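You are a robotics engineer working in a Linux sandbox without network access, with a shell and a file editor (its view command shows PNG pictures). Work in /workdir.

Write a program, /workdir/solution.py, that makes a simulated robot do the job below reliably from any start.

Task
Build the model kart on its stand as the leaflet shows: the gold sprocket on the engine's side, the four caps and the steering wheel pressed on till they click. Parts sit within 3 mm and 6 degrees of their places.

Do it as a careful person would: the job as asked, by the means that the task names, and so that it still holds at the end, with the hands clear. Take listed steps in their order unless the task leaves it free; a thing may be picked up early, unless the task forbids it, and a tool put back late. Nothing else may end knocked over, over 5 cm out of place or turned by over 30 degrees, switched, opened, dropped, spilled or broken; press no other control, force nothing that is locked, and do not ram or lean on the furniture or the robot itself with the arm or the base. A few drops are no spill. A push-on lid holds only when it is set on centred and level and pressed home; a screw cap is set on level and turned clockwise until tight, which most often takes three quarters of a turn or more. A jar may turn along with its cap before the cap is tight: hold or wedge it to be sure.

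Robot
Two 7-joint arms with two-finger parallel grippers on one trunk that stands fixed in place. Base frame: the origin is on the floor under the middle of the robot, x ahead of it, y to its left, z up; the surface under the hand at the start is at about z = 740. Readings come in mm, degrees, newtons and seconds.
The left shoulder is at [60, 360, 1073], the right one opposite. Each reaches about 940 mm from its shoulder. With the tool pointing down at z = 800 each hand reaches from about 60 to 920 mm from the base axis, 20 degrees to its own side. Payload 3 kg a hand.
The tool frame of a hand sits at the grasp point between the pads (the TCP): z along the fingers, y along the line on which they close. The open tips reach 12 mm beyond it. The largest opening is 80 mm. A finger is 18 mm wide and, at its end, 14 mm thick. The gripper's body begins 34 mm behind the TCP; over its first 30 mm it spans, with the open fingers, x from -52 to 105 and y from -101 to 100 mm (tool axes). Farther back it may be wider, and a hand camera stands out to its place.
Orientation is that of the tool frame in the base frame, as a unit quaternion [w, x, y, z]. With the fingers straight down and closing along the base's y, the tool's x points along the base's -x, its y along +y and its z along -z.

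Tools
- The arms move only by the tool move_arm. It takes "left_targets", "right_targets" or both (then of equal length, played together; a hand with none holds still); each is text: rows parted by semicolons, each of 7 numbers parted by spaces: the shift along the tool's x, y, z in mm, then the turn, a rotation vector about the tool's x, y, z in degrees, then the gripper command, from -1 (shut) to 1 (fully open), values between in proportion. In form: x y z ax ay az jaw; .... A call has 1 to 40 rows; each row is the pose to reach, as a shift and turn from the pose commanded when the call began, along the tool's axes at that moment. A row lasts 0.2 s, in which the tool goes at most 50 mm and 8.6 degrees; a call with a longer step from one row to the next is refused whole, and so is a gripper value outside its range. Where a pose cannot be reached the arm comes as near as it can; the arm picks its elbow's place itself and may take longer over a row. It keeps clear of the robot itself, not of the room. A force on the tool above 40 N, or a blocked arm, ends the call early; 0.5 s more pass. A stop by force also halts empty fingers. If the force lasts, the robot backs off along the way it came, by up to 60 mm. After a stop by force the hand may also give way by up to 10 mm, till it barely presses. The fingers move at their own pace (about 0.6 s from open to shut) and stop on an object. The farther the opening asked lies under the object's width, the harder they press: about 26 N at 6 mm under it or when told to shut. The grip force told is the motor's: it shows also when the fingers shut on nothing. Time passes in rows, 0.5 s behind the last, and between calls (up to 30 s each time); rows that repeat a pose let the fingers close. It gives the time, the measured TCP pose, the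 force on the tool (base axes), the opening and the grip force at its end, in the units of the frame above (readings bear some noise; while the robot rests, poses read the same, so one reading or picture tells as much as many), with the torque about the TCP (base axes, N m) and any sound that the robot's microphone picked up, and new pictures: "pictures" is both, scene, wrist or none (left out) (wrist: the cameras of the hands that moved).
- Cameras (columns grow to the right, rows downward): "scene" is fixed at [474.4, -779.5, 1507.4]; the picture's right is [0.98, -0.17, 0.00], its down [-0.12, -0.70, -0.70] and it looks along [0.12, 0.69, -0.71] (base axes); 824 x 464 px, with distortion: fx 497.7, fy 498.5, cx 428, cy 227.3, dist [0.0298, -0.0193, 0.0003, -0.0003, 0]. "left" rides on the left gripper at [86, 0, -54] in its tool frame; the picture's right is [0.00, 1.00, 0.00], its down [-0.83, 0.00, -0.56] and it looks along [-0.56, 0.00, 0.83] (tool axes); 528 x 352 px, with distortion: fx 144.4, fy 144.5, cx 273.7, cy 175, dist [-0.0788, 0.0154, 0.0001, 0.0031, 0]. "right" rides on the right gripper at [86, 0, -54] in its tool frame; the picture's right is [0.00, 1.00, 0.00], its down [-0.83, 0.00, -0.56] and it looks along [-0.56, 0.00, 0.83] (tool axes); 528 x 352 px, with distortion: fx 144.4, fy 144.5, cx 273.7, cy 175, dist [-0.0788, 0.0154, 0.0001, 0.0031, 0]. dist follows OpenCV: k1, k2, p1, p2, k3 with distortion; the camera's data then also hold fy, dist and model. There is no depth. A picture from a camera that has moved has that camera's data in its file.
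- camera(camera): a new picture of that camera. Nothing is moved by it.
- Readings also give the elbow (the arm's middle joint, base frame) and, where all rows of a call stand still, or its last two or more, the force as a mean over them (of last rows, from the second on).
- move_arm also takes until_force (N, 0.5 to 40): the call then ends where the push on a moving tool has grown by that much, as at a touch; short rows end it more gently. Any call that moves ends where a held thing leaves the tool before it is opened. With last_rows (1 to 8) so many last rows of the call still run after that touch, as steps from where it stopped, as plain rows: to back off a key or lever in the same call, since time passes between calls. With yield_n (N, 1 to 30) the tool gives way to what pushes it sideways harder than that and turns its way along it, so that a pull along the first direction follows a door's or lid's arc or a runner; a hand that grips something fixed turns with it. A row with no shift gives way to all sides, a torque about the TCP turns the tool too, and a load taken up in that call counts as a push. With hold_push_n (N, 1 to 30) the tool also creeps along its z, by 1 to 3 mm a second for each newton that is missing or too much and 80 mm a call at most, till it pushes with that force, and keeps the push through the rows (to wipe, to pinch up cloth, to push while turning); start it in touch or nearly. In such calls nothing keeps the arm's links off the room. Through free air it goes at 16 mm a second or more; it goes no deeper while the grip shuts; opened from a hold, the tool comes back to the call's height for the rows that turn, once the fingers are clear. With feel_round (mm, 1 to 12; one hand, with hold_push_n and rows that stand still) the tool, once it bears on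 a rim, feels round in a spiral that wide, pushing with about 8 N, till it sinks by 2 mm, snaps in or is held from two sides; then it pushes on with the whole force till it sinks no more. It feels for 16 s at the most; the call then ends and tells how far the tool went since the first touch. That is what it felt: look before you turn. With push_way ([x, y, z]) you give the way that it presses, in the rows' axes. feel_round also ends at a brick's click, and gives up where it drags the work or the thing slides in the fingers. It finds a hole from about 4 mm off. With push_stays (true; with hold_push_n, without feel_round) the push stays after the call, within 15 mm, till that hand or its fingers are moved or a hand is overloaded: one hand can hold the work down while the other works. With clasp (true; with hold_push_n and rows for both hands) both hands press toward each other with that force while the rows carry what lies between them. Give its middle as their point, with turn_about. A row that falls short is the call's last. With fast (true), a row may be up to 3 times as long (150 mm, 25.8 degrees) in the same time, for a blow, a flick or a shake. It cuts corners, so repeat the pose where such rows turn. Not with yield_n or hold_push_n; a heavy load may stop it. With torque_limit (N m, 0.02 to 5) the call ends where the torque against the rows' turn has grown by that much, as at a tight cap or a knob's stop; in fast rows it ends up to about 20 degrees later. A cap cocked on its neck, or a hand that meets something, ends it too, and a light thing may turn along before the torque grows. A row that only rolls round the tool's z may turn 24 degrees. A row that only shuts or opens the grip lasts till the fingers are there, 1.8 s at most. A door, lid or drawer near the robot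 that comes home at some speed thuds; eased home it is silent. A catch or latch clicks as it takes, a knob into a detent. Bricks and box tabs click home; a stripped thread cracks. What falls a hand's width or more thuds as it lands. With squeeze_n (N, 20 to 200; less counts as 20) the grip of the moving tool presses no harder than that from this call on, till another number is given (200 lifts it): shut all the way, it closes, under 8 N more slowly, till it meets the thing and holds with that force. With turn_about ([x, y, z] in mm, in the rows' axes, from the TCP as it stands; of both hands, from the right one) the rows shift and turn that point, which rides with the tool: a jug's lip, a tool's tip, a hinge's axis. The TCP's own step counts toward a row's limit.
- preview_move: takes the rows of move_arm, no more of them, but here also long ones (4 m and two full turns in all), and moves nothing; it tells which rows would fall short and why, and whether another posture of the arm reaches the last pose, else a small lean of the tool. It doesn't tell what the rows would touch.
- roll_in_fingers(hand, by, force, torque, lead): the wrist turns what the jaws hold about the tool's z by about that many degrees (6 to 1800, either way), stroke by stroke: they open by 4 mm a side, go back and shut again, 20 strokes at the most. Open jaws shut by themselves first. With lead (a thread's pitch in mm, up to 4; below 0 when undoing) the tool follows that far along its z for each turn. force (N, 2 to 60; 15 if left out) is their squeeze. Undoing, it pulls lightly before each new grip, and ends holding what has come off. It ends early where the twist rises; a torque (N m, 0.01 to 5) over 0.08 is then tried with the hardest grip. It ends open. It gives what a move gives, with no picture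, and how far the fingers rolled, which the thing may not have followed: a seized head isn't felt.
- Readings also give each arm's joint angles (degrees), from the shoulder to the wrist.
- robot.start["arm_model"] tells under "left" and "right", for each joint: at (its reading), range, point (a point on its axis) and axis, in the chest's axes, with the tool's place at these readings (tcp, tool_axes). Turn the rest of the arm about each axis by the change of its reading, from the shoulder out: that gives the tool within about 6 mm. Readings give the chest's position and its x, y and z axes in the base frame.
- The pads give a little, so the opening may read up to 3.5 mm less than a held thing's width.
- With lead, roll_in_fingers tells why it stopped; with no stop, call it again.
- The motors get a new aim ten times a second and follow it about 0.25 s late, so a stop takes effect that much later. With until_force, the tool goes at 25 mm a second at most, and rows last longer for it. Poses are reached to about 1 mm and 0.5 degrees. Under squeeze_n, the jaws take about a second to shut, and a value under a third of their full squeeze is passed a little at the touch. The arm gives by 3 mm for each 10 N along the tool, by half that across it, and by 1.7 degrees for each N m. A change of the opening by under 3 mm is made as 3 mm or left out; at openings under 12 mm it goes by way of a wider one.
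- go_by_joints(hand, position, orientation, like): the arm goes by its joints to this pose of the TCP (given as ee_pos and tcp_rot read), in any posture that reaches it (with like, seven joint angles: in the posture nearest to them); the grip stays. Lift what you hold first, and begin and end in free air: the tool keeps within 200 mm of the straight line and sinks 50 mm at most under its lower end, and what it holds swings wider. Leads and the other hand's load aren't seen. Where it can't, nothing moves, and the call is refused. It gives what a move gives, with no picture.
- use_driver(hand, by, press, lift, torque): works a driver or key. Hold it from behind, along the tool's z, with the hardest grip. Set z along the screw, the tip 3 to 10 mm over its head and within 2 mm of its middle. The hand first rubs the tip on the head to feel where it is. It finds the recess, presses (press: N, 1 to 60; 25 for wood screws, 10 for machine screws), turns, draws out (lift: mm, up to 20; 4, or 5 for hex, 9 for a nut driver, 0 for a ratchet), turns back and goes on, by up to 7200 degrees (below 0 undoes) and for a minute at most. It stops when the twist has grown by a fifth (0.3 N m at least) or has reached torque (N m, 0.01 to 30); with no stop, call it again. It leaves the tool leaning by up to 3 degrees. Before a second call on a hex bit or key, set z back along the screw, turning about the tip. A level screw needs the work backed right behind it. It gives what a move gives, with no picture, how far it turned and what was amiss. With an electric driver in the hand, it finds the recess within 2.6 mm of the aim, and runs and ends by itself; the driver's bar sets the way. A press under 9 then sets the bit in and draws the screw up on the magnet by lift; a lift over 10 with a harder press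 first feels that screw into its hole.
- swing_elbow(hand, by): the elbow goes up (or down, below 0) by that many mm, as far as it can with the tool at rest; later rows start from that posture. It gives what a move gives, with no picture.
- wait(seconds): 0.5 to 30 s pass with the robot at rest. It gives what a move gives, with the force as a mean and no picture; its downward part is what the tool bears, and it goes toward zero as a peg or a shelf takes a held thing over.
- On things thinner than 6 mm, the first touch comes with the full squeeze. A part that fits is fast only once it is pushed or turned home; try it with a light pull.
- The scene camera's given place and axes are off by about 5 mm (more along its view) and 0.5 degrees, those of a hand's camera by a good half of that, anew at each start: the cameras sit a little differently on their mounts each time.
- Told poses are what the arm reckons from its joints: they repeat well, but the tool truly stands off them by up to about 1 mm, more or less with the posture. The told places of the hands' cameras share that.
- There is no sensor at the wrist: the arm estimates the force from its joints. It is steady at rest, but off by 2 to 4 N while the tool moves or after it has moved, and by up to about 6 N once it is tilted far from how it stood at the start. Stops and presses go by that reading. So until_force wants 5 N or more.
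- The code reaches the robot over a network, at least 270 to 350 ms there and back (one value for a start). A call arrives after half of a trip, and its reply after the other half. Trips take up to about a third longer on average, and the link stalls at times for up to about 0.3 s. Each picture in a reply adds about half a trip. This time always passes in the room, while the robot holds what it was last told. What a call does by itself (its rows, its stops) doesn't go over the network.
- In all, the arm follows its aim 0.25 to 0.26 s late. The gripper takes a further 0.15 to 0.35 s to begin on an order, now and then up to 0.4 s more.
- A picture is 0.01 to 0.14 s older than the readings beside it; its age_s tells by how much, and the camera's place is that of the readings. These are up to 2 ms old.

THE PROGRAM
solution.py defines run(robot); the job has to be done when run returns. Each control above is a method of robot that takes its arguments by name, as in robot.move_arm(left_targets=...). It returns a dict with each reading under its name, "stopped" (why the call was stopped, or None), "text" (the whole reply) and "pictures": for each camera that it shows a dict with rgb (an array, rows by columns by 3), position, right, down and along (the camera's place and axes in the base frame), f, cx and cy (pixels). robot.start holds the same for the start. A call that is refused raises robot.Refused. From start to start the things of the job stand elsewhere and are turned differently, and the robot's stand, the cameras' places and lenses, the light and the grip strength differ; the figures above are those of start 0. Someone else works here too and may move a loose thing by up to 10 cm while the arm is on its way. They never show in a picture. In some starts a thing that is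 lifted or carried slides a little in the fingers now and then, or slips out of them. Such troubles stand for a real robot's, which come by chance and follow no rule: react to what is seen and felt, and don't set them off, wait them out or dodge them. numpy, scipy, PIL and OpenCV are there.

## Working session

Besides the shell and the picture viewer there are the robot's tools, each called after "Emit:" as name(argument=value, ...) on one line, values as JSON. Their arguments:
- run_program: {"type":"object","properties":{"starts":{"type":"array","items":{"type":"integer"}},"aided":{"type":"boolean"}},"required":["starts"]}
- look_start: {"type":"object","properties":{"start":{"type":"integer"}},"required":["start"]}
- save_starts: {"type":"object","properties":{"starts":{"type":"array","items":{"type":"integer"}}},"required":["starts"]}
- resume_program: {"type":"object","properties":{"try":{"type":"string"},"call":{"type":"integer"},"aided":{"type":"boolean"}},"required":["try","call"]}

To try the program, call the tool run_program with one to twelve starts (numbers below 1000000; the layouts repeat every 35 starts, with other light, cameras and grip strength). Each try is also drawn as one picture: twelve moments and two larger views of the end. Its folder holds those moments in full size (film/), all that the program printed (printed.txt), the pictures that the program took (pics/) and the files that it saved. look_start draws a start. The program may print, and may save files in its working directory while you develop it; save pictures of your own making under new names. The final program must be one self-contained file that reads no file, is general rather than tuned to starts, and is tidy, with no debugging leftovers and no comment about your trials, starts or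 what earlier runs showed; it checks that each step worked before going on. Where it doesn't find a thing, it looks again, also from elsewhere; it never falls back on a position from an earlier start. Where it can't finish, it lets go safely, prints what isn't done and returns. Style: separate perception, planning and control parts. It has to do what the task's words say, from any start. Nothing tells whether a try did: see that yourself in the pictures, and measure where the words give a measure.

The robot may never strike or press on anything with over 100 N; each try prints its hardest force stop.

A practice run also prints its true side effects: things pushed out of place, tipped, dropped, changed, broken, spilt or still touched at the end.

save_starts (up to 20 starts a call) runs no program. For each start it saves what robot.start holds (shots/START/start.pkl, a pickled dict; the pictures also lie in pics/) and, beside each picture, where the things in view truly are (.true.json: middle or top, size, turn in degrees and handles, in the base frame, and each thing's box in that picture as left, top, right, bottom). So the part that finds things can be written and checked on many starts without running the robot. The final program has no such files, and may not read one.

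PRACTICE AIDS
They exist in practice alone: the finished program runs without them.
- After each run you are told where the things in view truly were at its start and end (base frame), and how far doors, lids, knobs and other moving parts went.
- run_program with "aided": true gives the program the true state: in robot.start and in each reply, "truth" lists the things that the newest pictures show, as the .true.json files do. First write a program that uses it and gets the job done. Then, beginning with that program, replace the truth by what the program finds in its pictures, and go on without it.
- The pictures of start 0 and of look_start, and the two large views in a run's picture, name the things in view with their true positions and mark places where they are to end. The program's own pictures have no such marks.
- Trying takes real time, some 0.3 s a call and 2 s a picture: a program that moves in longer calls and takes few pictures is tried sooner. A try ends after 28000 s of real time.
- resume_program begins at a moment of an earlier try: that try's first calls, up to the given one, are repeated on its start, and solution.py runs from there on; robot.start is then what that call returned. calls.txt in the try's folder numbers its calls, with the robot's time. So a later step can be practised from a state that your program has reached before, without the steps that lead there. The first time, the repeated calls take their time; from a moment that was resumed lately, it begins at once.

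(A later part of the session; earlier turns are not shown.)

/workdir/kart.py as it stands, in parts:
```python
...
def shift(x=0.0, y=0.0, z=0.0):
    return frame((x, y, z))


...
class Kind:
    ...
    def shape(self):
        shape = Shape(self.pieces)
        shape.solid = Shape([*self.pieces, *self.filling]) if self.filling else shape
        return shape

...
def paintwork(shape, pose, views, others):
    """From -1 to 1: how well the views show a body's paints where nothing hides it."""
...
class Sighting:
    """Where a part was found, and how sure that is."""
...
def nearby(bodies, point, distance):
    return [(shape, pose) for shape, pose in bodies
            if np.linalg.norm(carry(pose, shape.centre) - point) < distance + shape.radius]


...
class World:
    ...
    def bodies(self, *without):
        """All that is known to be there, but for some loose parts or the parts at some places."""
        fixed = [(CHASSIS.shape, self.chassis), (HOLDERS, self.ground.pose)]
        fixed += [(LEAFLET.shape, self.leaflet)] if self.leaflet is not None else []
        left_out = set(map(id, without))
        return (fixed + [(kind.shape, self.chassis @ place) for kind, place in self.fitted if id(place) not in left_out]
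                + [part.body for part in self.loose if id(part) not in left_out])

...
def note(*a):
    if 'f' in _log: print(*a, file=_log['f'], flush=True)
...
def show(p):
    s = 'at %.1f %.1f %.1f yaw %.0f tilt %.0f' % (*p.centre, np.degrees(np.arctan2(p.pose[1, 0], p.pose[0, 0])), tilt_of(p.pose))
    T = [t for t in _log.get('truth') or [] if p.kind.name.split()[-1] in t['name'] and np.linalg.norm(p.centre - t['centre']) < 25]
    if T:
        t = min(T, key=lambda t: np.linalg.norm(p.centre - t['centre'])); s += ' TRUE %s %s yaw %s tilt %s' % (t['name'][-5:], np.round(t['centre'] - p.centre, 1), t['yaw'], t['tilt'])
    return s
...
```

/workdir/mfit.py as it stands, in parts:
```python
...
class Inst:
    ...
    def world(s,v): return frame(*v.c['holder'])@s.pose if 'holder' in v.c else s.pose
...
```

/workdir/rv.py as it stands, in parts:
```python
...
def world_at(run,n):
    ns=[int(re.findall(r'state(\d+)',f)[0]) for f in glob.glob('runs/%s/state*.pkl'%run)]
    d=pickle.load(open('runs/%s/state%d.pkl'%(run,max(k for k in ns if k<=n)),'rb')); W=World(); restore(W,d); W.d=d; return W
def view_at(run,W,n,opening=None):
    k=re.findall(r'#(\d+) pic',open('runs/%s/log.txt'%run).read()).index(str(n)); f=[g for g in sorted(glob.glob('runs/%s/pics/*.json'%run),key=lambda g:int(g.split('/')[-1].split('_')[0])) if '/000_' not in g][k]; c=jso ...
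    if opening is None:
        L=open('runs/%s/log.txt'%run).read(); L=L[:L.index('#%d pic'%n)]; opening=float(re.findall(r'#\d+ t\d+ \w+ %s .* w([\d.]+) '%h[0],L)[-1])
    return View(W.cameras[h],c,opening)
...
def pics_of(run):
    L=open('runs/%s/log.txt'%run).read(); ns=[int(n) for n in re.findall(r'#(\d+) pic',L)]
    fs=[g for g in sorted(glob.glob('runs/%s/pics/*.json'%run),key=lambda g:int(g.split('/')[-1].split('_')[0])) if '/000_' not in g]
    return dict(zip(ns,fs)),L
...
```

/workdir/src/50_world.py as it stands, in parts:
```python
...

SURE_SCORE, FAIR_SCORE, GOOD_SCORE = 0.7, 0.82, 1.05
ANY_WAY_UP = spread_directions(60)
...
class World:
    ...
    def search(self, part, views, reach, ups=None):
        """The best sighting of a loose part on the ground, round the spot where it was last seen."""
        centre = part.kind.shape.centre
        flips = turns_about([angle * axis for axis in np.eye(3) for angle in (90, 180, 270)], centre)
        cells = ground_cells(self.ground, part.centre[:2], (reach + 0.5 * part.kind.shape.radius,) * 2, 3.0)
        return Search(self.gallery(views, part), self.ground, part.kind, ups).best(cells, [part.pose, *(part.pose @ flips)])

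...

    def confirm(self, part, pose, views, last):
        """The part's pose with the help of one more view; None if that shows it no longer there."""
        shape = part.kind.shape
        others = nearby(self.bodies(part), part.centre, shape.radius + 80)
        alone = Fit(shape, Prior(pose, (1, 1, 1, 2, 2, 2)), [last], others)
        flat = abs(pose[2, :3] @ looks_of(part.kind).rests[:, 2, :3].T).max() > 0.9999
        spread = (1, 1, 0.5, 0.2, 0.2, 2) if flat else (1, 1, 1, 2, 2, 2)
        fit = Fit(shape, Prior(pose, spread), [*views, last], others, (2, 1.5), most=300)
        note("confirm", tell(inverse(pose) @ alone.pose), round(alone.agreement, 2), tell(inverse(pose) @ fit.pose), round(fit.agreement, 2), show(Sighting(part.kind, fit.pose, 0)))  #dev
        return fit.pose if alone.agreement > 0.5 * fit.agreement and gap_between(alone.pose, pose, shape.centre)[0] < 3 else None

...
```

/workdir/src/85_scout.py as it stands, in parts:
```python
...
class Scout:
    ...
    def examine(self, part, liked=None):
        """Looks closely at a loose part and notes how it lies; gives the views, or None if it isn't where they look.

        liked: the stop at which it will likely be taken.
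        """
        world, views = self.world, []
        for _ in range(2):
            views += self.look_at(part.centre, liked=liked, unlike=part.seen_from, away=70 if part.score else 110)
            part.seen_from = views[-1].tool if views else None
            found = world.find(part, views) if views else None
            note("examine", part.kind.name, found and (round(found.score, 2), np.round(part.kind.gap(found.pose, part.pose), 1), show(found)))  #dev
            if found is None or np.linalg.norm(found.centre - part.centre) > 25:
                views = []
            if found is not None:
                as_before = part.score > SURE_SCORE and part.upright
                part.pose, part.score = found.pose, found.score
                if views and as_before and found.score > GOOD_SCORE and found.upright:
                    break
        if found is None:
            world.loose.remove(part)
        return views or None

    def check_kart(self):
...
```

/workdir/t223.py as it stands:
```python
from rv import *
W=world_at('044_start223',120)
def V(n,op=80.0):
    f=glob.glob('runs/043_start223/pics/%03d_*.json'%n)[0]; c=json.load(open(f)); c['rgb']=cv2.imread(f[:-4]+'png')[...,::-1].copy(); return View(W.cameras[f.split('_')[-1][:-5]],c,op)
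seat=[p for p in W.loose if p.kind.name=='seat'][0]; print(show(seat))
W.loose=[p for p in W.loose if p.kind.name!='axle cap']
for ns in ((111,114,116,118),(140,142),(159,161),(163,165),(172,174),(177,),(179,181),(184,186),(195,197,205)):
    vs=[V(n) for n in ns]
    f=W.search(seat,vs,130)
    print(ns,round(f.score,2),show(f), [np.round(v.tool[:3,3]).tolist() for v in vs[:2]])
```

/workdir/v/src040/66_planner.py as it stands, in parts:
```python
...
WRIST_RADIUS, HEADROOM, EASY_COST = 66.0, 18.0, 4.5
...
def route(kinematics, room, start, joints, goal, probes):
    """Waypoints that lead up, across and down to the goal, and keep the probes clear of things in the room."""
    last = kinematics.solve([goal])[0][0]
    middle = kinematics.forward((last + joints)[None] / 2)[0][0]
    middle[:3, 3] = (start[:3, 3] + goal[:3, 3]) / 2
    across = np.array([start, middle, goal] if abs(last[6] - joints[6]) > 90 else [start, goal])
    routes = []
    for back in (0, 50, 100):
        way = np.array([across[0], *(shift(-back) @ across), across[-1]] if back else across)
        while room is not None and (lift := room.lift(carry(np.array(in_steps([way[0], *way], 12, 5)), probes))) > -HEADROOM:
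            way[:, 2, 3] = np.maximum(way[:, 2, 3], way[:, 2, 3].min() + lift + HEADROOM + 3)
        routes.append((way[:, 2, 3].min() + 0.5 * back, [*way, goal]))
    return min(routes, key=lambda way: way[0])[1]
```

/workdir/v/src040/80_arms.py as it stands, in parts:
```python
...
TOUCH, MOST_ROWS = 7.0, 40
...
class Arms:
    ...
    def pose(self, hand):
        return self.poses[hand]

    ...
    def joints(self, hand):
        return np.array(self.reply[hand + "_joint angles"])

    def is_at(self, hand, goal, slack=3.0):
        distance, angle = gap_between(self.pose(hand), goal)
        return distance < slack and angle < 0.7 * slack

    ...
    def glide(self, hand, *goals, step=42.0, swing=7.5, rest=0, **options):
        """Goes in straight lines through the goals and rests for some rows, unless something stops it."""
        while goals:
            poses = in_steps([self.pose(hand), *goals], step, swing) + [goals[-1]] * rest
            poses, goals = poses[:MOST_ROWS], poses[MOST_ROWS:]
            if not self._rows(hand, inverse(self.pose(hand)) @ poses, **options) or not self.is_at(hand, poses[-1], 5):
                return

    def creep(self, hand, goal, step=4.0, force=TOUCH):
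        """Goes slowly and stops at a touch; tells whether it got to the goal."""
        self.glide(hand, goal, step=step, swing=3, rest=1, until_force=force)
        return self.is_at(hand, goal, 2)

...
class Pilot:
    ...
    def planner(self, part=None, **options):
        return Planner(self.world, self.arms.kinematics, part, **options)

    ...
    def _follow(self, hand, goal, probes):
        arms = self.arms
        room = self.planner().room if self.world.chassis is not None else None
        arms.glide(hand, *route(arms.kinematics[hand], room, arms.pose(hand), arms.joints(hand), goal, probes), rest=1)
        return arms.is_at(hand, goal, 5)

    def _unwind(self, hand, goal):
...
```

```bash
cd /workdir && cat src/45_search.py
```

```text
# ======================================================================================
# Perception: finding parts by their paints
# ======================================================================================

def spread_directions(count):
    heights = 1 - (2 * np.arange(count) + 1) / count
    angles = np.arange(count) * np.pi * (3 - np.sqrt(5))
    return np.c_[np.sqrt(1 - heights ** 2) * np.cos(angles), np.sqrt(1 - heights ** 2) * np.sin(angles), heights]


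def evenly(weights, count):
    """Rows picked in proportion to their weights, in an order in which each beginning is a fair share."""
    ticks = (np.arange(count) * 0.618034 + 0.3) % 1 * weights.sum()
    return np.minimum(np.searchsorted(np.cumsum(weights), ticks), len(weights) - 1)


def levelled(up):
    """The least turn that brings a direction upright."""
    axis = np.cross(up, UP)
    axis = unit(axis) if np.linalg.norm(axis) > 1e-6 else np.array([1.0, 0, 0])
    return turn(*(axis * np.degrees(np.arccos(np.clip(up[2], -1, 1)))))


def visible_skin(shape, eye, count):
    """Some of the skin points that an eye sees."""
    facing = np.maximum(dot(shape.skin_normal, unit(eye - shape.skin)), 0) ** 1.5 * shape.skin_area
    rows = evenly(facing, count)
    depth = shape.cast(eye, unit(shape.skin[rows] - eye))[0]
    return rows[np.abs(depth - np.linalg.norm(shape.skin[rows] - eye, axis=1)) < 1.5]


def shading(shape, pose, views):
    """From -1 to 1: how well the faces that look upward are the lighter ones of their paint."""
    lights, ups = [np.zeros(1)], [np.zeros(1)]
    for view in views:
        rows = visible_skin(shape, carry(inverse(pose), view.eye), 160)
        pixels = view.project(carry(pose, shape.skin[rows]))
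        rgb, paints = sample(view.image, pixels[None])[0], shape.skin_colour[rows]
        usable = view.camera.holds(pixels) & (VOTES[paints, tones_of(rgb)] > 0)
        for paint in np.unique(paints[usable]):
            chosen = usable & (paints == paint)
            light, up = features_of(rgb[chosen])[:, 0], shape.skin_normal[rows[chosen]] @ pose[2, :3]
            lights.append(light - light.mean())
            ups.append(up - up.mean())
    lights, ups = np.concatenate(lights), np.concatenate(ups)
    return lights @ ups / (np.linalg.norm(lights) * np.linalg.norm(ups) + 0.002 * len(ups))


def paintwork(shape, pose, views, others):
    """From -1 to 1: how well the views show a body's paints where nothing hides it."""
    votes = []
    for view in views:
        rows = visible_skin(shape, carry(inverse(pose), view.eye), 200)
        points = carry(pose, shape.skin[rows])
        pixels, depth = view.project(points), first_hit([*view.fingers, *others], view.eye, unit(points - view.eye))[0]
        shown = view.camera.holds(pixels) & (depth > np.linalg.norm(points - view.eye, axis=1) - 1)
        votes += list(VOTES[shape.skin_colour[rows], tones_of(sample(view.image, pixels[None])[0])][shown])
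    return sum(votes) / (len(votes) + 5)


def hollowness(kind, pose, views):
    """Above zero where the views show the part's holes, below zero where they show plain faces in their stead."""
    ring = np.array([(5.2, 0, 0), (-5.2, 0, 0), (0, -5.2, 0), (4.7, 4.7, 0), (-4.7, 4.7, 0)])
    total = 0.0
    for view, hole in itertools.product(views, kind.holes):
        points = carry(pose @ hole, np.vstack([ring / 4, ring]))
        rays, pixels = unit(points - view.eye), view.project(points)
        depth = first_hit([(kind.shape, pose), *view.fingers], view.eye, rays)[0]
        shown = (depth > np.linalg.norm(points - view.eye, axis=1) - 1.5) & view.camera.holds(pixels)
        if rays[0] @ (pose @ hole)[:3, 2] < -0.35 and shown[:5].all() and shown[5:].any():
            light = features_of(sample(view.image, pixels[None])[0])[:, 0]
            total += min(abs(np.median(light[5:][shown[5:]]) - light[:5].mean()), 0.8) - 0.15
    return total


def sighting_near(kind, prior, views, others=(), point=None):
    """The part fitted to the views from a prior, and scored by its edges and paints."""
    fit = Fit(kind.shape, prior, views, others, point=point, most=400)
    return Sighting(kind, fit.pose, fit.agreement + 0.7 * paintwork(kind.shape, fit.pose, views, others))


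DIRECTIONS = spread_directions(150).astype(np.float32)
IS_INSIDE = np.arange(72) % 3 != 2


class Looks:
    """How a shape looks from all sides: spots on it with their paints, and spots just beside it."""

    def __init__(self, shape):
        self.shape = shape
        sides = [self._spots(direction) for direction in DIRECTIONS]
        self.spots = np.array([np.c_[spots, np.ones(len(spots))].T for spots, _ in sides], np.float32)
        self.paints = np.array([paints for _, paints in sides])
        self.rests = self._rests()
        self.hull = np.vstack([shape.corners[::len(shape.corners) // 80 + 1], shape.skin[evenly(shape.skin_area, 80)]])

    def _spots(self, direction):
        shape = self.shape
        eye = shape.centre + direction * max(200, 2 * shape.radius)
        spots, paints = np.zeros((len(IS_INSIDE), 3)), np.zeros(len(IS_INSIDE), int)
        rows = visible_skin(shape, eye, 240)
        rarity = np.bincount(shape.skin_colour[rows])[shape.skin_colour[rows]] ** -0.4
        rows = rows[evenly(rarity * np.where(shape.skin_colour[rows] == STEEL, 0.6, 1), IS_INSIDE.sum())]
        spots[IS_INSIDE], paints[IS_INSIDE] = shape.skin[rows], shape.skin_colour[rows]
        rows, points, outward = shape.contours(eye)
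        picks = evenly(shape.edges[rows, 14], 160)
        beside = points[picks] + outward[picks] * (2.8 + 0.008 * shape.radius)
        free = np.isinf(shape.cast(eye, unit(beside - eye))[0])
        free &= np.isinf(shape.cast(eye, unit((beside + points[picks]) / 2 - eye))[0])
        chosen = evenly(free + 1e-9, (~IS_INSIDE).sum())
        spots[~IS_INSIDE] = beside[chosen]
        paints[~IS_INSIDE] = shape.colours[shape.edges[rows[picks[chosen]], 13].astype(int)]
        return spots, paints

    def _rests(self):
        """The poses in which the shape can lie on the plane z = 0, the upright one first."""
        shape = self.shape
        middle = np.average(shape.skin, axis=0, weights=shape.skin_area)
        faces = ConvexHull(shape.corners).equations
        heights = -(faces[:, :3] @ middle + faces[:, 3])
        feet = middle + heights[:, None] * faces[:, :3]
        steady = np.array([(faces[:, :3] @ foot + faces[:, 3]).max() < 0.03 for foot in feet])
        ups = [UP]
        for face in np.argsort(heights):
            if steady[face] and (np.array(ups) @ -faces[face, :3]).max() < np.cos(np.radians(24)):
                ups.append(-faces[face, :3])
        return self.laid(ups)

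    def laid(self, ups):
        """The poses on the plane z = 0 in which these directions of the shape point up."""
        return np.array([shift(z=-(self.shape.corners @ up).min()) @ levelled(up) for up in ups])

    @functools.cache
    def anchor(self, *up):
        """A point in the midst of a patch of one paint, as seen from a direction, and that paint."""
        shape, up = self.shape, np.array(up)
        eye = shape.centre + 400 * up
        rows = visible_skin(shape, eye, 60)
        ring = spread_directions(40)[10:30] * [1, 1, 0] @ levelled(up)[:3, :3]
        around = shape.skin[rows, None] + np.vstack([2.5 * ring, 5 * ring])
        paints = shape.cast(eye, unit(around.reshape(-1, 3) - eye))[1].reshape(len(rows), -1)
        own = shape.skin_colour[rows]
        worth = (paints == own[:, None]).mean(1) * np.where(own == STEEL, 0.6, np.where(own > WHITE, 1.2, 1))
        best = np.argmax(worth - 0.001 * np.linalg.norm(shape.skin[rows] - shape.centre, axis=1))
        return shape.skin[rows[best]], own[best]

    def steadiness(self, rest):
        """By how many degrees the shape can be tipped from a rest before it falls over."""
        corners = carry(rest, self.shape.corners)
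        base = corners[corners[:, 2] < corners[:, 2].min() + 0.7, :2]
        middle = carry(rest, np.average(self.shape.skin, axis=0, weights=self.shape.skin_area))
        ways = unit(DIRECTIONS[:, :2])
        return np.degrees(np.arctan2(((base - middle[:2]) @ ways.T).max(0).min(), middle[2]))


@functools.cache
def looks_of(kind):
    return Looks(kind.shape)


class Gallery:
    """Views in which parts are looked for; what is already accounted for gets blanked."""

    def __init__(self, views, known=(), see_through=False):
        """see_through: what lies in front of known bodies, in other paints than theirs, still shows."""
        self.views, self.see_through = views, see_through
        self.tones = np.array([view.flat_tones() for view in views])
        self.flats = np.array([view.flat for view in views], np.float32)
        self.eyes = np.array([view.eye for view in views])
        self.unblanked = self.tones[:, ::4, ::4] != UNSEEN
        self.known = []
        for shape, pose in known:
            self.claim(shape, pose)

    def claim(self, shape, pose):
        self.known.append((shape, pose))
        for view, tones in zip(self.views, self.tones):
            view.blank(tones, shape, pose, 0.5, self.see_through)

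    @staticmethod
    def _pixels(spots):
        depth = np.maximum(spots[..., 2, :], 1e-3)
        return (np.clip(spots[..., 1, :] / depth + 0.5, 0, FLAT_SIZE[1] - 1).astype(np.int32),
                np.clip(spots[..., 0, :] / depth + 0.5, 0, FLAT_SIZE[0] - 1).astype(np.int32))

    def shown(self, points):
        """For each point and each view, whether the point lies in its picture."""
        rows, columns = self._pixels(self.flats @ np.c_[points, np.ones(len(points))].T.astype(np.float32))
        return self.unblanked[np.arange(len(self.views))[:, None], rows // 4, columns // 4].T

    def nearest(self, points, count):
        """For each point, the numbers of the nearest views that show it."""
        return np.argsort(cdist(points, self.eyes) + 1000 * ~self.shown(points), axis=1)[:, :count]

    def votes_at(self, points, numbers, paint):
        """The mean vote for a paint at each point, over the given views."""
        spots = self.flats[numbers] @ np.c_[points, np.ones(len(points))].astype(np.float32)[:, None, :, None]
        tones = self.tones[(numbers[..., None], *self._pixels(spots))][..., 0]
        return VOTES[paint, tones].sum(1) / ((tones != UNSEEN).sum(1) + 0.5)

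    def likeness(self, looks, poses, numbers, count=len(IS_INSIDE)):
        """From -1 to 1: how much each pose looks like what its views show."""
        signs = np.where(IS_INSIDE, 1.0, -1.1)[:count].astype(np.float32)
        out = np.empty(len(poses))
        for first in range(0, len(poses), 2000):
            some, views = poses[first:first + 2000].astype(np.float32), numbers[first:first + 2000]
            eyes = (self.eyes[views] - carry(some, looks.shape.centre)[:, None]).astype(np.float32)
            sides = np.argmax(eyes @ some[:, :3, :3] @ DIRECTIONS.T, axis=2)
            spots = self.flats[views] @ some[:, None] @ looks.spots[sides, :, :count]
            tones = self.tones[(views[..., None], *self._pixels(spots))]
            weights = 1 / np.linalg.norm(eyes, axis=2)
            votes = VOTES[looks.paints[sides, :count], tones]
            votes = np.where(signs < 0, np.maximum(votes + 0.8, 0) * (tones != UNSEEN), votes)
            seen = (tones != UNSEEN) @ (signs > 0).astype(np.float32) / (signs > 0).sum()
            out[first:first + 2000] = ((votes @ signs * weights).sum(1) / (signs > 0).sum()
                                       / ((0.75 * seen + 0.25) * weights).sum(1))
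        return out


def distinct(kind, poses, scores, count, apart, turned):
    """The best poses, leaving out those that lie near a better one."""
    centres, kept = carry(poses, kind.shape.centre), []
    free = np.argsort(-scores)[:3000]
    twins = kind.symmetries[::max(1, len(kind.symmetries) // 24), :3, :3]
    while len(free) and len(kept) < count:
        kept.append(free[0])
        traces = np.einsum("nij,mij->nm", poses[free, :3, :3], poses[free[0], :3, :3] @ twins).max(1)
        near = np.linalg.norm(centres[free] - centres[free[0]], axis=1) < apart
        free = free[~(near & (traces > 0.999 + 2 * np.cos(np.radians(turned))))]
    return poses[kept]


class Sighting:
    """Where a part was found, and how sure that is."""

    def __init__(self, kind, pose, score):
        self.kind, self.pose, self.score = kind, pose, score
        self.seen_from = None

    @property
    def body(self):
        return self.kind.shape, self.pose

    @property
    def centre(self):
        return carry(self.pose, self.kind.shape.centre)

    @property
    def upright(self):
        return tilt_of(self.kind.nearest_twin(self.pose, np.eye(4))) < 12

    def is_at(self, goal):
        """Whether the part shows well enough, and sits at the goal."""
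        distance, angle = self.kind.gap(self.pose, goal)
        return self.score > self.kind.plain and distance < 3.2 and angle < 7


class Search:
    """Looks for one kind of part on the ground, within some distance of a point."""

    def __init__(self, gallery, ground, kind, ups=None):
        """ups: the directions of the part that may point up, if it isn't taken to lie on one of its sides."""
        self.gallery, self.ground, self.kind, self.looks = gallery, ground, kind, looks_of(kind)
        self.rests = self.looks.rests if ups is None else self.looks.laid(ups)
        self.random = np.random.default_rng(0)

    def best(self, cells, hints=()):
        """The best sighting over ground cells; hints are poses to be tried in any case."""
        poses = np.array([*self._seeds(cells), *hints])
        if len(poses) == 0:
            return None
        poses, scores = self._refined(poses)
        upright = (poses[:, None] @ self.kind.symmetries[:2])[..., 2, 2].max(1) > 0.9
        rivals = [*hints[:1], *distinct(self.kind, poses[upright], scores[upright], 2, 5, 20),
                  *distinct(self.kind, poses[~upright], scores[~upright], 3, 5, 20)]
        found = max(map(self.settled, rivals), key=lambda sighting: sighting.score)
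        if self.kind.holes:
            views = [self.gallery.views[number] for number in self.gallery.nearest(found.centre[None], 4)[0]]
            found.pose = max(found.pose, found.pose @ self.kind.lookalike, key=lambda pose: hollowness(self.kind, pose, views))
        return found

    def _seeds(self, cells):
        gallery, looks, shape = self.gallery, self.looks, self.kind.shape
        numbers = gallery.nearest(cells + 15 * UP, 3)
        yaws = turns_about(np.outer(np.linspace(0, 360, max(12, round(0.45 * shape.radius)), endpoint=False), UP))
        poses, scores, ups = np.zeros((0, 4, 4)), np.zeros(0), np.zeros((0, 3))
        for rest in self.rests:
            if len(ups) and (ups @ (rest @ self.kind.symmetries)[:, 2, :3].T).max() > 0.98:
                continue
            ups = np.vstack([ups, rest[2, :3]])
            anchor, paint = looks.anchor(*rest[2, :3])
            rest = shift(z=self.kind.raised * (rest[2, 2] == 1)) @ rest
            spot = carry(rest, anchor)
            votes = gallery.votes_at(cells + spot[2] * UP, numbers, paint)
            around = ndimage.uniform_filter(votes.clip(0).reshape(len(np.unique(cells[:, 1])), -1), 25)
            rows = np.argsort(around.ravel() - votes)[:1500]
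            rows = rows[votes[rows] > -0.2]
            placed = np.tile(yaws @ shift(-spot[0], -spot[1]) @ rest, (len(rows), 1, 1, 1)).astype(np.float32)
            placed[..., :3, 3] += cells[rows, None]
            placed, views = placed.reshape(-1, 4, 4), np.repeat(numbers[rows, :2], len(yaws), axis=0)
            poses, scores = np.concatenate([poses, placed]), np.r_[scores, gallery.likeness(looks, placed, views, 18)]
            rows = np.argsort(-scores)[:3000]
            poses, scores = poses[rows], scores[rows]
        scores = gallery.likeness(looks, poses, gallery.nearest(carry(poses, shape.centre), 5)) + 0.1 * (poses[:, 2, 2] > 0.9)
        return np.vstack([distinct(self.kind, poses, scores, *choice) for choice in ((15, 50, 180), (30, 8, 30))])

    def _oddness(self, poses):
        """How much poses speak against themselves by sinking into the ground, floating or leaning."""
        gaps = self.ground.clearance(carry(poses, self.looks.hull)).min(1)
        leans = np.degrees(np.arccos(np.clip(poses[:, 2, :3] @ self.looks.rests[:, 2, :3].T, -1, 1)))
        leans = np.minimum(leans, 30) / 30 + 1.5 * (np.arange(leans.shape[1]) > 0)
        return 0.03 * np.maximum(-gaps - 1, 0) + 0.01 * np.clip(gaps - 1 - self.kind.raised, 0, 12) + 0.05 * leans.min(1)

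    def _refined(self, poses):
        gallery, looks, shape = self.gallery, self.looks, self.kind.shape
        for size, count in ((1, 40), (0.8, 40), (0.7, 30), (0.5, 20), (0.4, 20), (0.3, 14), (0.2, 14), (0.15, 14)):
            centres = carry(poses, shape.centre)
            steps = self.random.normal(size=(len(poses), 20, 6)) * size * (self.random.random((len(poses), 20, 6)) < 0.5)
            steps[:, 0] = 0
            turns = np.einsum("nij,nkj->nki", poses[:, :3, :3], steps[..., 3:] * self._swings())
            tried = turns_about(turns.reshape(-1, 3), np.repeat(centres, 20, axis=0), 3.5 * steps[..., :3].reshape(-1, 3))
            tried = tried @ np.repeat(poses, 20, axis=0)
            scores = gallery.likeness(looks, tried, np.repeat(gallery.nearest(centres, 5), 20, axis=0))
            scores = (scores - self._oddness(tried)).reshape(-1, 20)
            order = np.argsort(-scores.max(1) - 0.1 * (poses[:, 2, 2] > 0.9))[:count]
            poses, scores = tried.reshape(-1, 20, 4, 4)[order, scores.argmax(1)[order]], scores.max(1)[order]
        return poses, scores

    def _swings(self):
        """How far to try turning about each of the shape's axes: less where its ends would swing wide."""
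        half = (self.kind.shape.high - self.kind.shape.low) / 2
        return np.minimum(16, 330 / np.sqrt((half ** 2).sum() - half ** 2))

    def settled(self, pose):
        """Fits the edges, with the part resting flat on the ground if that does about as well as leaning."""
        gallery, shape = self.gallery, self.kind.shape
        numbers = gallery.nearest(carry(pose, shape.centre)[None], 5)
        views = [gallery.views[number] for number in numbers[0]]
        others = nearby(gallery.known, carry(pose, shape.centre), shape.radius + 80)
        fits = [Fit(shape, Prior(pose, (3, 3, 3, 8, 8, 8)), views, others)]
        resting = self._resting(fits[0].pose)
        if resting is not None:
            fits.append(Fit(shape, Prior(resting, (3, 3, 0.4, 0.1, 0.1, 8)), views, others, (2, 1.5)))
        fit = fits[-1] if fits[-1].agreement > 0.9 * fits[0].agreement else fits[0]
        likeness = gallery.likeness(self.looks, fit.pose[None], numbers)[0]
        unseen = 1 - gallery.shown(carry(fit.pose, np.linspace(shape.low, shape.high, 11)[1:-1])).any(1).mean()
        doubts = 0.8 * unseen + self._oddness(fit.pose[None])[0]
        return Sighting(self.kind, fit.pose, 0.7 * likeness + fit.agreement + 0.4 * shading(shape, fit.pose, views) - doubts)

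    def _resting(self, pose):
        """The pose laid flat on its nearest side, if it lies nearly so and wholly on one level."""
        ups = self.looks.rests[:, 2, :3] @ pose[:3, :3].T
        up, centre = ups[np.argmax(ups[:, 2] + 0.01 * (np.arange(len(ups)) == 0))], carry(pose, self.kind.shape.centre)
        pose = shift(*centre) @ levelled(up) @ shift(*-centre) @ pose
        corners = carry(pose, self.kind.shape.corners)
        gap = (corners[:, 2] - self.ground.height(corners)).min()
        if up[2] < np.cos(np.radians(12)):
            return None
        return shift(z=-gap) @ pose if abs(gap) < 3 else pose


def nearby(bodies, point, distance):
    return [(shape, pose) for shape, pose in bodies
            if np.linalg.norm(carry(pose, shape.centre) - point) < distance + shape.radius]


def ground_cells(ground, middle, half, step=4.0):
    """Points on the ground within a rectangle."""
    axes = [np.arange(centre - reach, centre + reach, step) for centre, reach in zip(middle, half)]
    cells = np.stack(np.meshgrid(*axes, 0.0), axis=-1).reshape(-1, 3)
    cells[:, 2] = ground.height(cells)
    return cells
```

```bash
cd /workdir && export OMP_NUM_THREADS=1 OPENBLAS_NUM_THREADS=1; cat > gone.py <<'E'
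from rv import *
import sys,time,collections
R=np.random.default_rng(0); there=collections.defaultdict(list); gone=collections.defaultdict(list); T=[]
for run in sys.argv[1:]:
    P,L=pics_of(run)
    for n in [int(k) for k in re.findall(r'checkpoint (\d+)',L)][:-3]:
        W=world_at(run,n); ks=[k for k in P if k>n][:2]
        vs=[view_at(run,W,k,80.0) for k in ks]; mid=np.mean([v.tool[:3,3] for v in vs],0)
        for p in W.loose:
            d=np.linalg.norm((p.centre-mid)[:2])
            if d>260: continue
            t=time.time(); others=nearby(W.bodies(p),p.centre,p.kind.shape.radius+120); s=paintwork(*p.body,vs,others); T.append(time.time()-t)
            there[p.kind.name].append(s)
            if s<-0.1: print(run,ks,p.kind.name,round(s,2),round(d),show(p))
            a=R.uniform(0,7); q=shift(70*np.cos(a),70*np.sin(a))@p.pose
            gone[p.kind.name].append(paintwork(p.kind.shape,q,vs,others))
for k in there: print('%-16s'%k,len(there[k]),'there',np.percentile(there[k],[0,3,10,50,90]).round(2),'gone',np.percentile(gone[k],[10,30,50,70,90]).round(2))
print(np.mean(T))
E
python gone.py 044_start231 044_start232 044_start234 044_start235 044_start236 044_start237 042_start213 042_start215 042_start216; grep -n "HEADROOM =\|HEADROOM," src/*.py; grep -n "room" src/66_planner.py
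```

```text
044_start234 [344, 346] steering wheel -0.21 253 at 573.6 -309.4 773.0 yaw -94 tilt 0
044_start236 [441, 443] number panel -0.15 35 at 544.2 -343.4 775.3 yaw 21 tilt 0
rear axle        9 there [0.11 0.23 0.5  0.82 0.83] gone [-0.91 -0.85 -0.81 -0.78 -0.67]
rear bumper      63 there [0.   0.26 0.53 0.79 0.88] gone [-0.97 -0.94 -0.87 -0.7   0.  ]
seat             29 there [0.   0.42 0.63 0.81 0.9 ] gone [-0.96 -0.89 -0.71 -0.55  0.02]
engine           50 there [-0.01  0.    0.17  0.58  0.74] gone [-0.98 -0.95 -0.9  -0.74 -0.11]
silencer         50 there [0.   0.   0.   0.56 0.64] gone [-0.97 -0.95 -0.88 -0.58  0.  ]
radiator         34 there [0.   0.   0.   0.61 0.79] gone [-0.99 -0.98 -0.95 -0.9  -0.3 ]
axle cap         35 there [0.   0.   0.34 0.85 0.96] gone [-0.99 -0.99 -0.99 -0.97 -0.93]
nose cone        47 there [0.   0.   0.   0.87 0.92] gone [-0.98 -0.95 -0.85 -0.62  0.  ]
number panel     80 there [-0.15  0.    0.    0.54  0.67] gone [-0.99 -0.98 -0.97 -0.86  0.  ]
fuel tank        47 there [0.   0.   0.3  0.69 0.85] gone [-0.98 -0.97 -0.9  -0.74  0.  ]
front wheel      29 there [-0.1   0.46  0.7   0.78  0.84] gone [-0.98 -0.97 -0.94 -0.74 -0.34]
steering wheel   50 there [-0.21  0.    0.    0.63  0.83] gone [-0.98 -0.9  -0.82 -0.04  0.  ]
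steering column  54 there [0.   0.   0.11 0.74 0.83] gone [-0.98 -0.98 -0.96 -0.87  0.  ]
kingpin cap      59 there [0.   0.   0.   0.74 0.84] gone [-0.99 -0.99 -0.98 -0.97  0.  ]
side pod         73 there [0.   0.   0.03 0.7  0.87] gone [-0.97 -0.93 -0.84 -0.72  0.  ]
0.002352031228908867
src/66_planner.py:5:WRIST_RADIUS, HEADROOM, EASY_COST = 66.0, 18.0, 4.5
45:        self.room = self._room(self.bodies)
47:    def _room(self, bodies):
52:        """For each cell of the room, how far it is from things and from the kart as it will be."""
53:        room = self._room(self.bodies + [(kind.shape, self.world.chassis @ place) for kind, place in self.world.open_places()])
54:        return ndimage.distance_transform_edt(room.layers[0] < self.world.ground.mat + 5.5).ravel() * room.step
69:            clear = wrists[:, 2] - WRIST_RADIUS > self.room.layers[0].ravel()[self.room.cells(wrists)]
122:        """Poses for a part in a given rest on free spots of the mat, roomy ones near the chassis first."""
130:        space = self.free_space[self.room.cells(points)].min(1)
255:def route(kinematics, room, start, joints, goal, probes):
256:    """Waypoints that lead up, across and down to the goal, and keep the probes clear of things in the room."""
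264:        while room is not None and (lift := room.lift(carry(np.array(in_steps([way[0], *way], 12, 5)), probes))) > -HEADROOM:
```

```bash
cd /workdir && cp -r src v/src043 && sed -n 1,135p src/66_planner.py; grep -n "class Ground" -A32 src/30_views.py src/25_parts.py | cut -d- -f3-
```

```text
# ======================================================================================
# Planning: carrying a part from where it lies to where it belongs
# ======================================================================================

WRIST_RADIUS, HEADROOM, EASY_COST = 66.0, 18.0, 4.5
ROOMY, SNUG = (14, 8, 22, 5, 30), (7, 4, 11, 16)
MEETING_POINT, HAND_OVER_COST = (520, 0, 980), 4.0


class Stop:
    """One end of a carry: the hand, its pose and opening, and the part's pose."""

    def __init__(self, hand, tool, opening, pose):
        self.hand, self.tool, self.opening, self.pose = hand, tool, opening, pose

    @classmethod
    def among(cls, hand, stations, rows, costs):
        """The cheapest of some stations."""
        row = rows[np.argmin(costs)]
        return cls(hand, stations.tools[row], stations.openings[row], stations.poses[row])


class Carry:
    """Taking a part at one stop and leaving it at another.

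    final: that is its place on the kart. onward: the carry of the other hand, which takes it over there.
    """

    def __init__(self, pick, put, width, cost=0.0, final=False, onward=None):
        self.pick, self.put, self.width = pick, put, width
        self.cost, self.final, self.onward = cost, final, onward


def cheapest(carries):
    return min((one for one in carries if one is not None), key=lambda one: one.cost, default=None)


class Planner:
    """Plans for the world as it is, with one loose part taken to be free to move."""

    def __init__(self, world, kinematics, part=None, shunned=(), bodies=None):
        """shunned: tool poses that have not worked. bodies: what is taken to be in the way, if not all the rest."""
        self.world, self.kinematics, self.part, self.shunned = world, kinematics, part, shunned
        self.bodies = bodies or world.bodies(part)
        self.room = self._room(self.bodies)

    def _room(self, bodies):
        return Terrain(self.world.ground, bodies, self.world.ground.pose[:2, 3], (500, 760), 4.0, (12,))

    def free_space(self):
        """For each cell of the room, how far it is from things and from the kart as it will be."""
        room = self._room(self.bodies + [(kind.shape, self.world.chassis @ place) for kind, place in self.world.open_places()])
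        return ndimage.distance_transform_edt(room.layers[0] < self.world.ground.mat + 5.5).ravel() * room.step

    def stations(self, grips, allowed, pose, leeway=(), spares=ROOMY):
        shape = grips.kind.shape
        half, ground = round(130 + 0.5 * shape.radius), self.world.ground.under(carry(pose, shape.corners))
        bare = Terrain(ground, self.bodies, carry(pose, shape.centre), (half, half))
        return Stations(grips, allowed, pose, bare, leeway, spares, self.kinematics.values())

    def effort(self, hand, tools):
        """How awkward tool poses are for an arm; infinite where it can't get there."""
        arm, costs = self.kinematics[hand], np.full(len(tools), np.inf)
        rows = np.flatnonzero(arm.may_reach(tools))
        if len(rows):
            joints, awkward = arm.solve(tools[rows])
            wrists = arm.wrists(joints)
            clear = wrists[:, 2] - WRIST_RADIUS > self.room.layers[0].ravel()[self.room.cells(wrists)]
            across = np.maximum(0, -SIDE[hand] * tools[rows, 1, 3] - 100) / 250
            costs[rows] = np.where(clear, 1.5 * awkward + across, np.inf)
        return costs

    def aversion(self, tools):
        """What it costs that tool poses are like the shunned ones."""
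        costs = np.zeros(len(tools))
        for tool in self.shunned if len(tools) else ():
            apart = inverse(tool) @ tools
            costs += 2 * np.exp(-(apart[:, :3, 3] ** 2).sum(1) / 8 ** 2 - (rotvec(apart) ** 2).sum(1) / 25 ** 2)
        return costs

    def _costs(self, hand, stations, numbers):
        """The usable rows of these grips with their costs for an arm, which also has to lift its hand there."""
        rows, costs = stations.checked(numbers)
        costs = costs + self.effort(hand, stations.tools[rows])
        rows, costs = rows[np.isfinite(costs)], costs[np.isfinite(costs)]
        return rows, costs + self.aversion(stations.tools[rows]) + 0.3 * self.effort(hand, shift(z=60) @ stations.tools[rows])

    def transfer(self, grips, source, target, final):
        """The best carry between two sets of stations, or None."""
        rough = grips.costs + source.rough + target.rough
        order, best = np.argsort(rough)[:min(np.isfinite(rough).sum(), 3000)], None
        size = 200 // min(24, len(grips.kind.symmetries)) + 10
        for first in range(0, len(order), size):
            numbers = order[first:first + size]
            if best is not None and best.cost < rough[numbers[0]] + 0.6:
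                break
            for hand in HANDS:
                ends = [(stations, *self._costs(hand, stations, numbers)) for stations in (source, target)]
                total = grips.costs + sum(stations.by_grip(rows, costs) for stations, rows, costs in ends)
                grip = np.argmin(total)
                if np.isfinite(total[grip]):
                    stops = [Stop.among(hand, stations, rows, np.where(stations.grips[rows] == grip, costs, np.inf))
                             for stations, rows, costs in ends]
                    best = cheapest([best, Carry(*stops, grips.widths[grip], total[grip], final)])
        return best

    def direct(self, pose, goal):
        """The best carry of the part from a pose right to its place."""
        kind, grips = self.part.kind, grips_of(self.part.kind)
        allowed = grips.square & from_above(grips, twins_of(kind, pose)[0]).any(0)
        target = self.stations(grips, allowed, goal, [] if kind.long_way is None else [6 * kind.long_way], SNUG)
        return self.transfer(grips, self.stations(grips, np.isfinite(target.rough), pose), target, True)

    def release(self, hand, hold, pose, leeway=()):
        """The stop at which a hand can leave what it holds at a pose, or None."""
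        stations = self.stations(hold, True, pose, leeway, SNUG)
        rows, costs = self._costs(hand, stations, [0])
        return Stop.among(hand, stations, rows, costs) if np.isfinite(costs).any() else None

    def free_poses(self, kind, rest, count):
        """Poses for a part in a given rest on free spots of the mat, roomy ones near the chassis first."""
        ground = self.world.ground
        cells = ground_cells(ground, ground.pose[:2, 3], BOARD_HALF[::-1], 15)
        yaws = turns_about(np.outer(np.arange(0, 360, 30), UP)) @ shift(*-carry(rest, kind.shape.centre)[:2]) @ rest
        poses = np.tile(yaws, (len(cells), 1, 1, 1))
        poses[..., :3, 3] += cells[:, None]
        poses = poses.reshape(-1, 4, 4)
        points = carry(poses, thinned(looks_of(kind).hull, 10))
        space = self.free_space[self.room.cells(points)].min(1)
        scores = np.minimum(space, 40) - 0.05 * np.linalg.norm(poses[:, :3, 3] - ground.pose[:3, 3] + [80, 0, 0], axis=1)
        usable = (space > 0) & (ground.beyond_edge(points).max(1) < -12)
        return distinct(kind, poses[usable], scores[usable], count, 60, 50)

    def set_down(self, grips, source, rest, then=None, leeway=()):
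src/25_parts.py:107:class Ground:
    """The table with the kit's board on it."""

    def __init__(self, chassis_pose):
        yaw = np.degrees(np.arctan2(chassis_pose[1, 0], chassis_pose[0, 0]))
        self.pose = shift(*chassis_pose[:3, 3]) @ turn(z=yaw)
        self.mat = chassis_pose[2, 3] - DECK_OVER_MAT
        self.table = self.mat - MAT_OVER_TABLE

    def beyond_edge(self, points):
        """How far points lie outside the board's rim (below zero: inside it)."""
        local = (points[..., :2] - self.pose[:2, 3]) @ self.pose[:2, :2]
        return np.max(np.abs(local - BOARD_MIDDLE) - BOARD_HALF, axis=-1)

    def height(self, points):
        return np.where(self.beyond_edge(points) < 0, self.mat, self.table)

    def under(self, points):
        """The ground, lowered a little if that is needed for it to lie under the points."""
        ground, sunk = copy.copy(self), np.clip(-self.clearance(points).min(), 0, 4)
        ground.mat, ground.table = self.mat - sunk, self.table - sunk
        return ground

    def clearance(self, points):
        """Distance of points from the ground (below zero: sunk into it)."""
        return np.minimum(points[..., 2] - self.table, np.maximum(points[..., 2] - self.mat, self.beyond_edge(points)))
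```

```bash
cd /workdir && cat rep.py | head -30; python - <<'E'
import re
def sub(f,a,b):
    s=open(f).read(); assert s.count(a)==1,(f,a,s.count(a)); open(f,'w').write(s.replace(a,b))
sub('src/62_terrain.py','''    def height(self, points):
        return self.plain''','''    def flooded(self, level):
        """The terrain with a level below which nothing counts as clear."""
        terrain = copy.copy(self)
        terrain.layers = np.maximum(self.layers, level)
        return terrain

    def height(self, points):
        return self.plain''')
sub('src/66_planner.py','WRIST_RADIUS, HEADROOM, EASY_COST = 66.0, 18.0, 4.5','WRIST_RADIUS, HEADROOM, TALLEST_PART, EASY_COST = 66.0, 18.0, 58.0, 4.5')
sub('src/66_planner.py','"""Waypoints that lead up, across and down to the goal, and keep the probes clear of things in the room."""','"""Waypoints that lead up and across to the goal or to right above it, and keep the probes clear of things in the room."""')
sub('src/66_planner.py','routes.append((way[:, 2, 3].min() + 0.5 * back, [*way, goal]))','routes.append((way[:, 2, 3].min() + 0.5 * back, way))')
sub('src/80_arms.py','''        arms = self.arms
        room = self.planner().room if self.world.chassis is not None else None
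        arms.glide(hand, *route(arms.kinematics[hand], room, arms.pose(hand), arms.joints(hand), goal, probes), rest=1)
        return arms.is_at(hand, goal, 5)
''','''        """Travels higher than a loose part stands, as one may have been moved unseen, and feels its way down."""
        arms, ground = self.arms, self.world.ground
        room = ground and self.planner().room.flooded(ground.mat + TALLEST_PART - HEADROOM)
        way = route(arms.kinematics[hand], room, arms.pose(hand), arms.joints(hand), goal, probes)
        steep = (way[-1] - goal)[2, 3] > 10
        arms.glide(hand, *way, way[-1] if steep else goal, rest=1)
        if steep and arms.is_at(hand, way[-1], 5):
            arms.creep(hand, goal, step=5, force=2 * TOUCH)
        return arms.is_at(hand, goal, 5)
''')
sub('src/50_world.py','''    def confirm(self, part, pose, views, last):''','''    def follow_others(self, part, views):
        """Finds the other loose parts again if these views show that they have left their spots."""
        for other in self.loose:
            if other is not part and paintwork(*other.body, views, self.bodies(other)) < GONE_SCORE:
                found = self.search(other, views, 110)
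                note("moved?", other.kind.name, show(other), "->", round(found.score, 2), show(found))  #dev
                if found.score > FAIR_SCORE:
                    other.pose, other.score = found.pose, found.score

    def confirm(self, part, pose, views, last):''')
sub('src/50_world.py','SURE_SCORE, FAIR_SCORE, GOOD_SCORE = 0.7, 0.82, 1.05','GONE_SCORE, SURE_SCORE, FAIR_SCORE, GOOD_SCORE = -0.35, 0.7, 0.82, 1.05')
sub('src/85_scout.py','''        if found is None:
            world.loose.remove(part)
        return views or None''','''        if found is None:
            world.loose.remove(part)
        world.follow_others(part, views)
        return views or None''')
E
grep -n "route(" src/*.py *.py | grep -v "^kart\|^solution" | head; ./build.sh; cat >> t223.py <<'E'
print('---'); import time
W=world_at('044_start223',120); cap=[p for p in W.loose if p.kind.name=='axle cap'][0]
vs=[V(n) for n in (159,161,163,165)]; f=W.search(Sighting(cap.kind,shift(741,144,750),0),vs,30); cap.pose=f.pose; print(show(cap)); t=time.time()
W.follow_others(cap,vs); print(time.time()-t,[show(p) for p in W.loose if p.kind.name=='seat'])
E
sed -i 's/^for ns in (.*/for ns in ():/' t223.py; export OMP_NUM_THREADS=1 OPENBLAS_NUM_THREADS=1; python t223.py
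```

```text
"""rep(path, old, new): exact unique replace"""
def rep(path,old,new,n=1):
    p='/workdir/src/'+path if '/' not in path else path; s=open(p).read(); assert s.count(old)>=1,('missing',old); assert n==0 or s.count(old)==n,('count',s.count(old),old); open(p,'w').write(s.replace(old,new))
import ast
def meth(path,cls,new):
    """replace or add methods of a class; new is indented by 4"""
    import textwrap
    p='/workdir/src/'+path; src=textwrap.dedent(new).strip('\n'); NL=src.split('\n')
    for f in ast.parse(src).body:
        s=open(p).read(); L=s.split('\n'); C=[c for c in ast.parse(s).body if getattr(c,'name','')==cls][0]
        st=min([f.lineno]+[d.lineno for d in f.decorator_list]); t=[('    '+l if l else l) for l in NL[st-1:f.end_lineno]]
        o=[g for g in C.body if getattr(g,'name',0)==f.name]
        if o: o=o[0]; L[min([o.lineno]+[d.lineno for d in o.decorator_list])-1:o.end_lineno]=t
        else: L[C.end_lineno:C.end_lineno]=['']+t
        open(p,'w').write('\n'.join(L))
def drop(path,name,cls=None):
    p='/workdir/src/'+path; s=open(p).read(); L=s.split('\n'); B=ast.parse(s).body
    if cls: B=[c for c in B if getattr(c,'name','')==cls][0].body
    o=[g for g in B if getattr(g,'name',0)==name][0]; del L[min([o.lineno]+[d.lineno for d in o.decorator_list])-(2 if cls else 3):o.end_lineno]; open(p,'w').write('\n'.join(L))
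def fn(path,new):
    from setfn import setfn; setfn('/workdir/src/'+path,new.strip('\n'))
src/66_planner.py:255:def route(kinematics, room, start, joints, goal, probes):
src/80_arms.py:167:        way = route(arms.kinematics[hand], room, arms.pose(hand), arms.joints(hand), goal, probes)
t8.py:9:way=route(K,pl.room,a.tool,j,b.tool,probes)
at 811.1 226.5 779.0 yaw -90 tilt 0
---
at 740.6 143.9 757.0 yaw -150 tilt 0
0.8657631874084473 ['at 786.1 158.6 779.3 yaw -81 tilt 0']
```

```bash
cd /workdir && sed -i 's/if steep and arms.is_at(hand, way\[-1\], 5):/if steep and arms.is_at(hand, way[-1], 20):/' src/80_arms.py && ./build.sh final && python lint.py && ./build.sh; cat ev.sh
```

```text
unused globals []
unused methods [] unused attrs []
unknown attrs ['append', 'values']
lines 2889 long []
#!/bin/bash
# ./ev.sh RUNPREFIX : events of interest
for d in runs/$1*; do
  echo "== $d snaps $(grep -c "snap'" $d/log.txt) plans $(grep -c '^plan' $d/log.txt) $(grep '^END' $d/log.txt)"
  awk '/^   #/{n=$1} /^=====/{k=$2$3} /^(SLIP|fell|hindered|make room|make way|elbow|pick failed|go failed|replanning|hand over|Traceback|plan .* None$|examine .* None$)|inspect.* False|40 N|thud|blocked|pop|missing \[./{print n,k,$0} /^plan [a-z ]* \(.[a-z]*., False/{print n,k,"regrasp",$0}' $d/log.txt | sed -E 's/ survey .* missing/ missing/; s/regrasp plan [a-z ]*\(.([lr])[a-z]*., False, ([TF])[a-z]*, ([0-9.]*).*/regrasp \1 \2 \3/; s/ at [-0-9. ]*yaw.*//; s/ +#[0-9]+ t[0-9]+ move//; s/->.*(40 N|thud|blocked).*/\1/' | ./c.sh ${2:-100} | head -${3:-14}
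done
```

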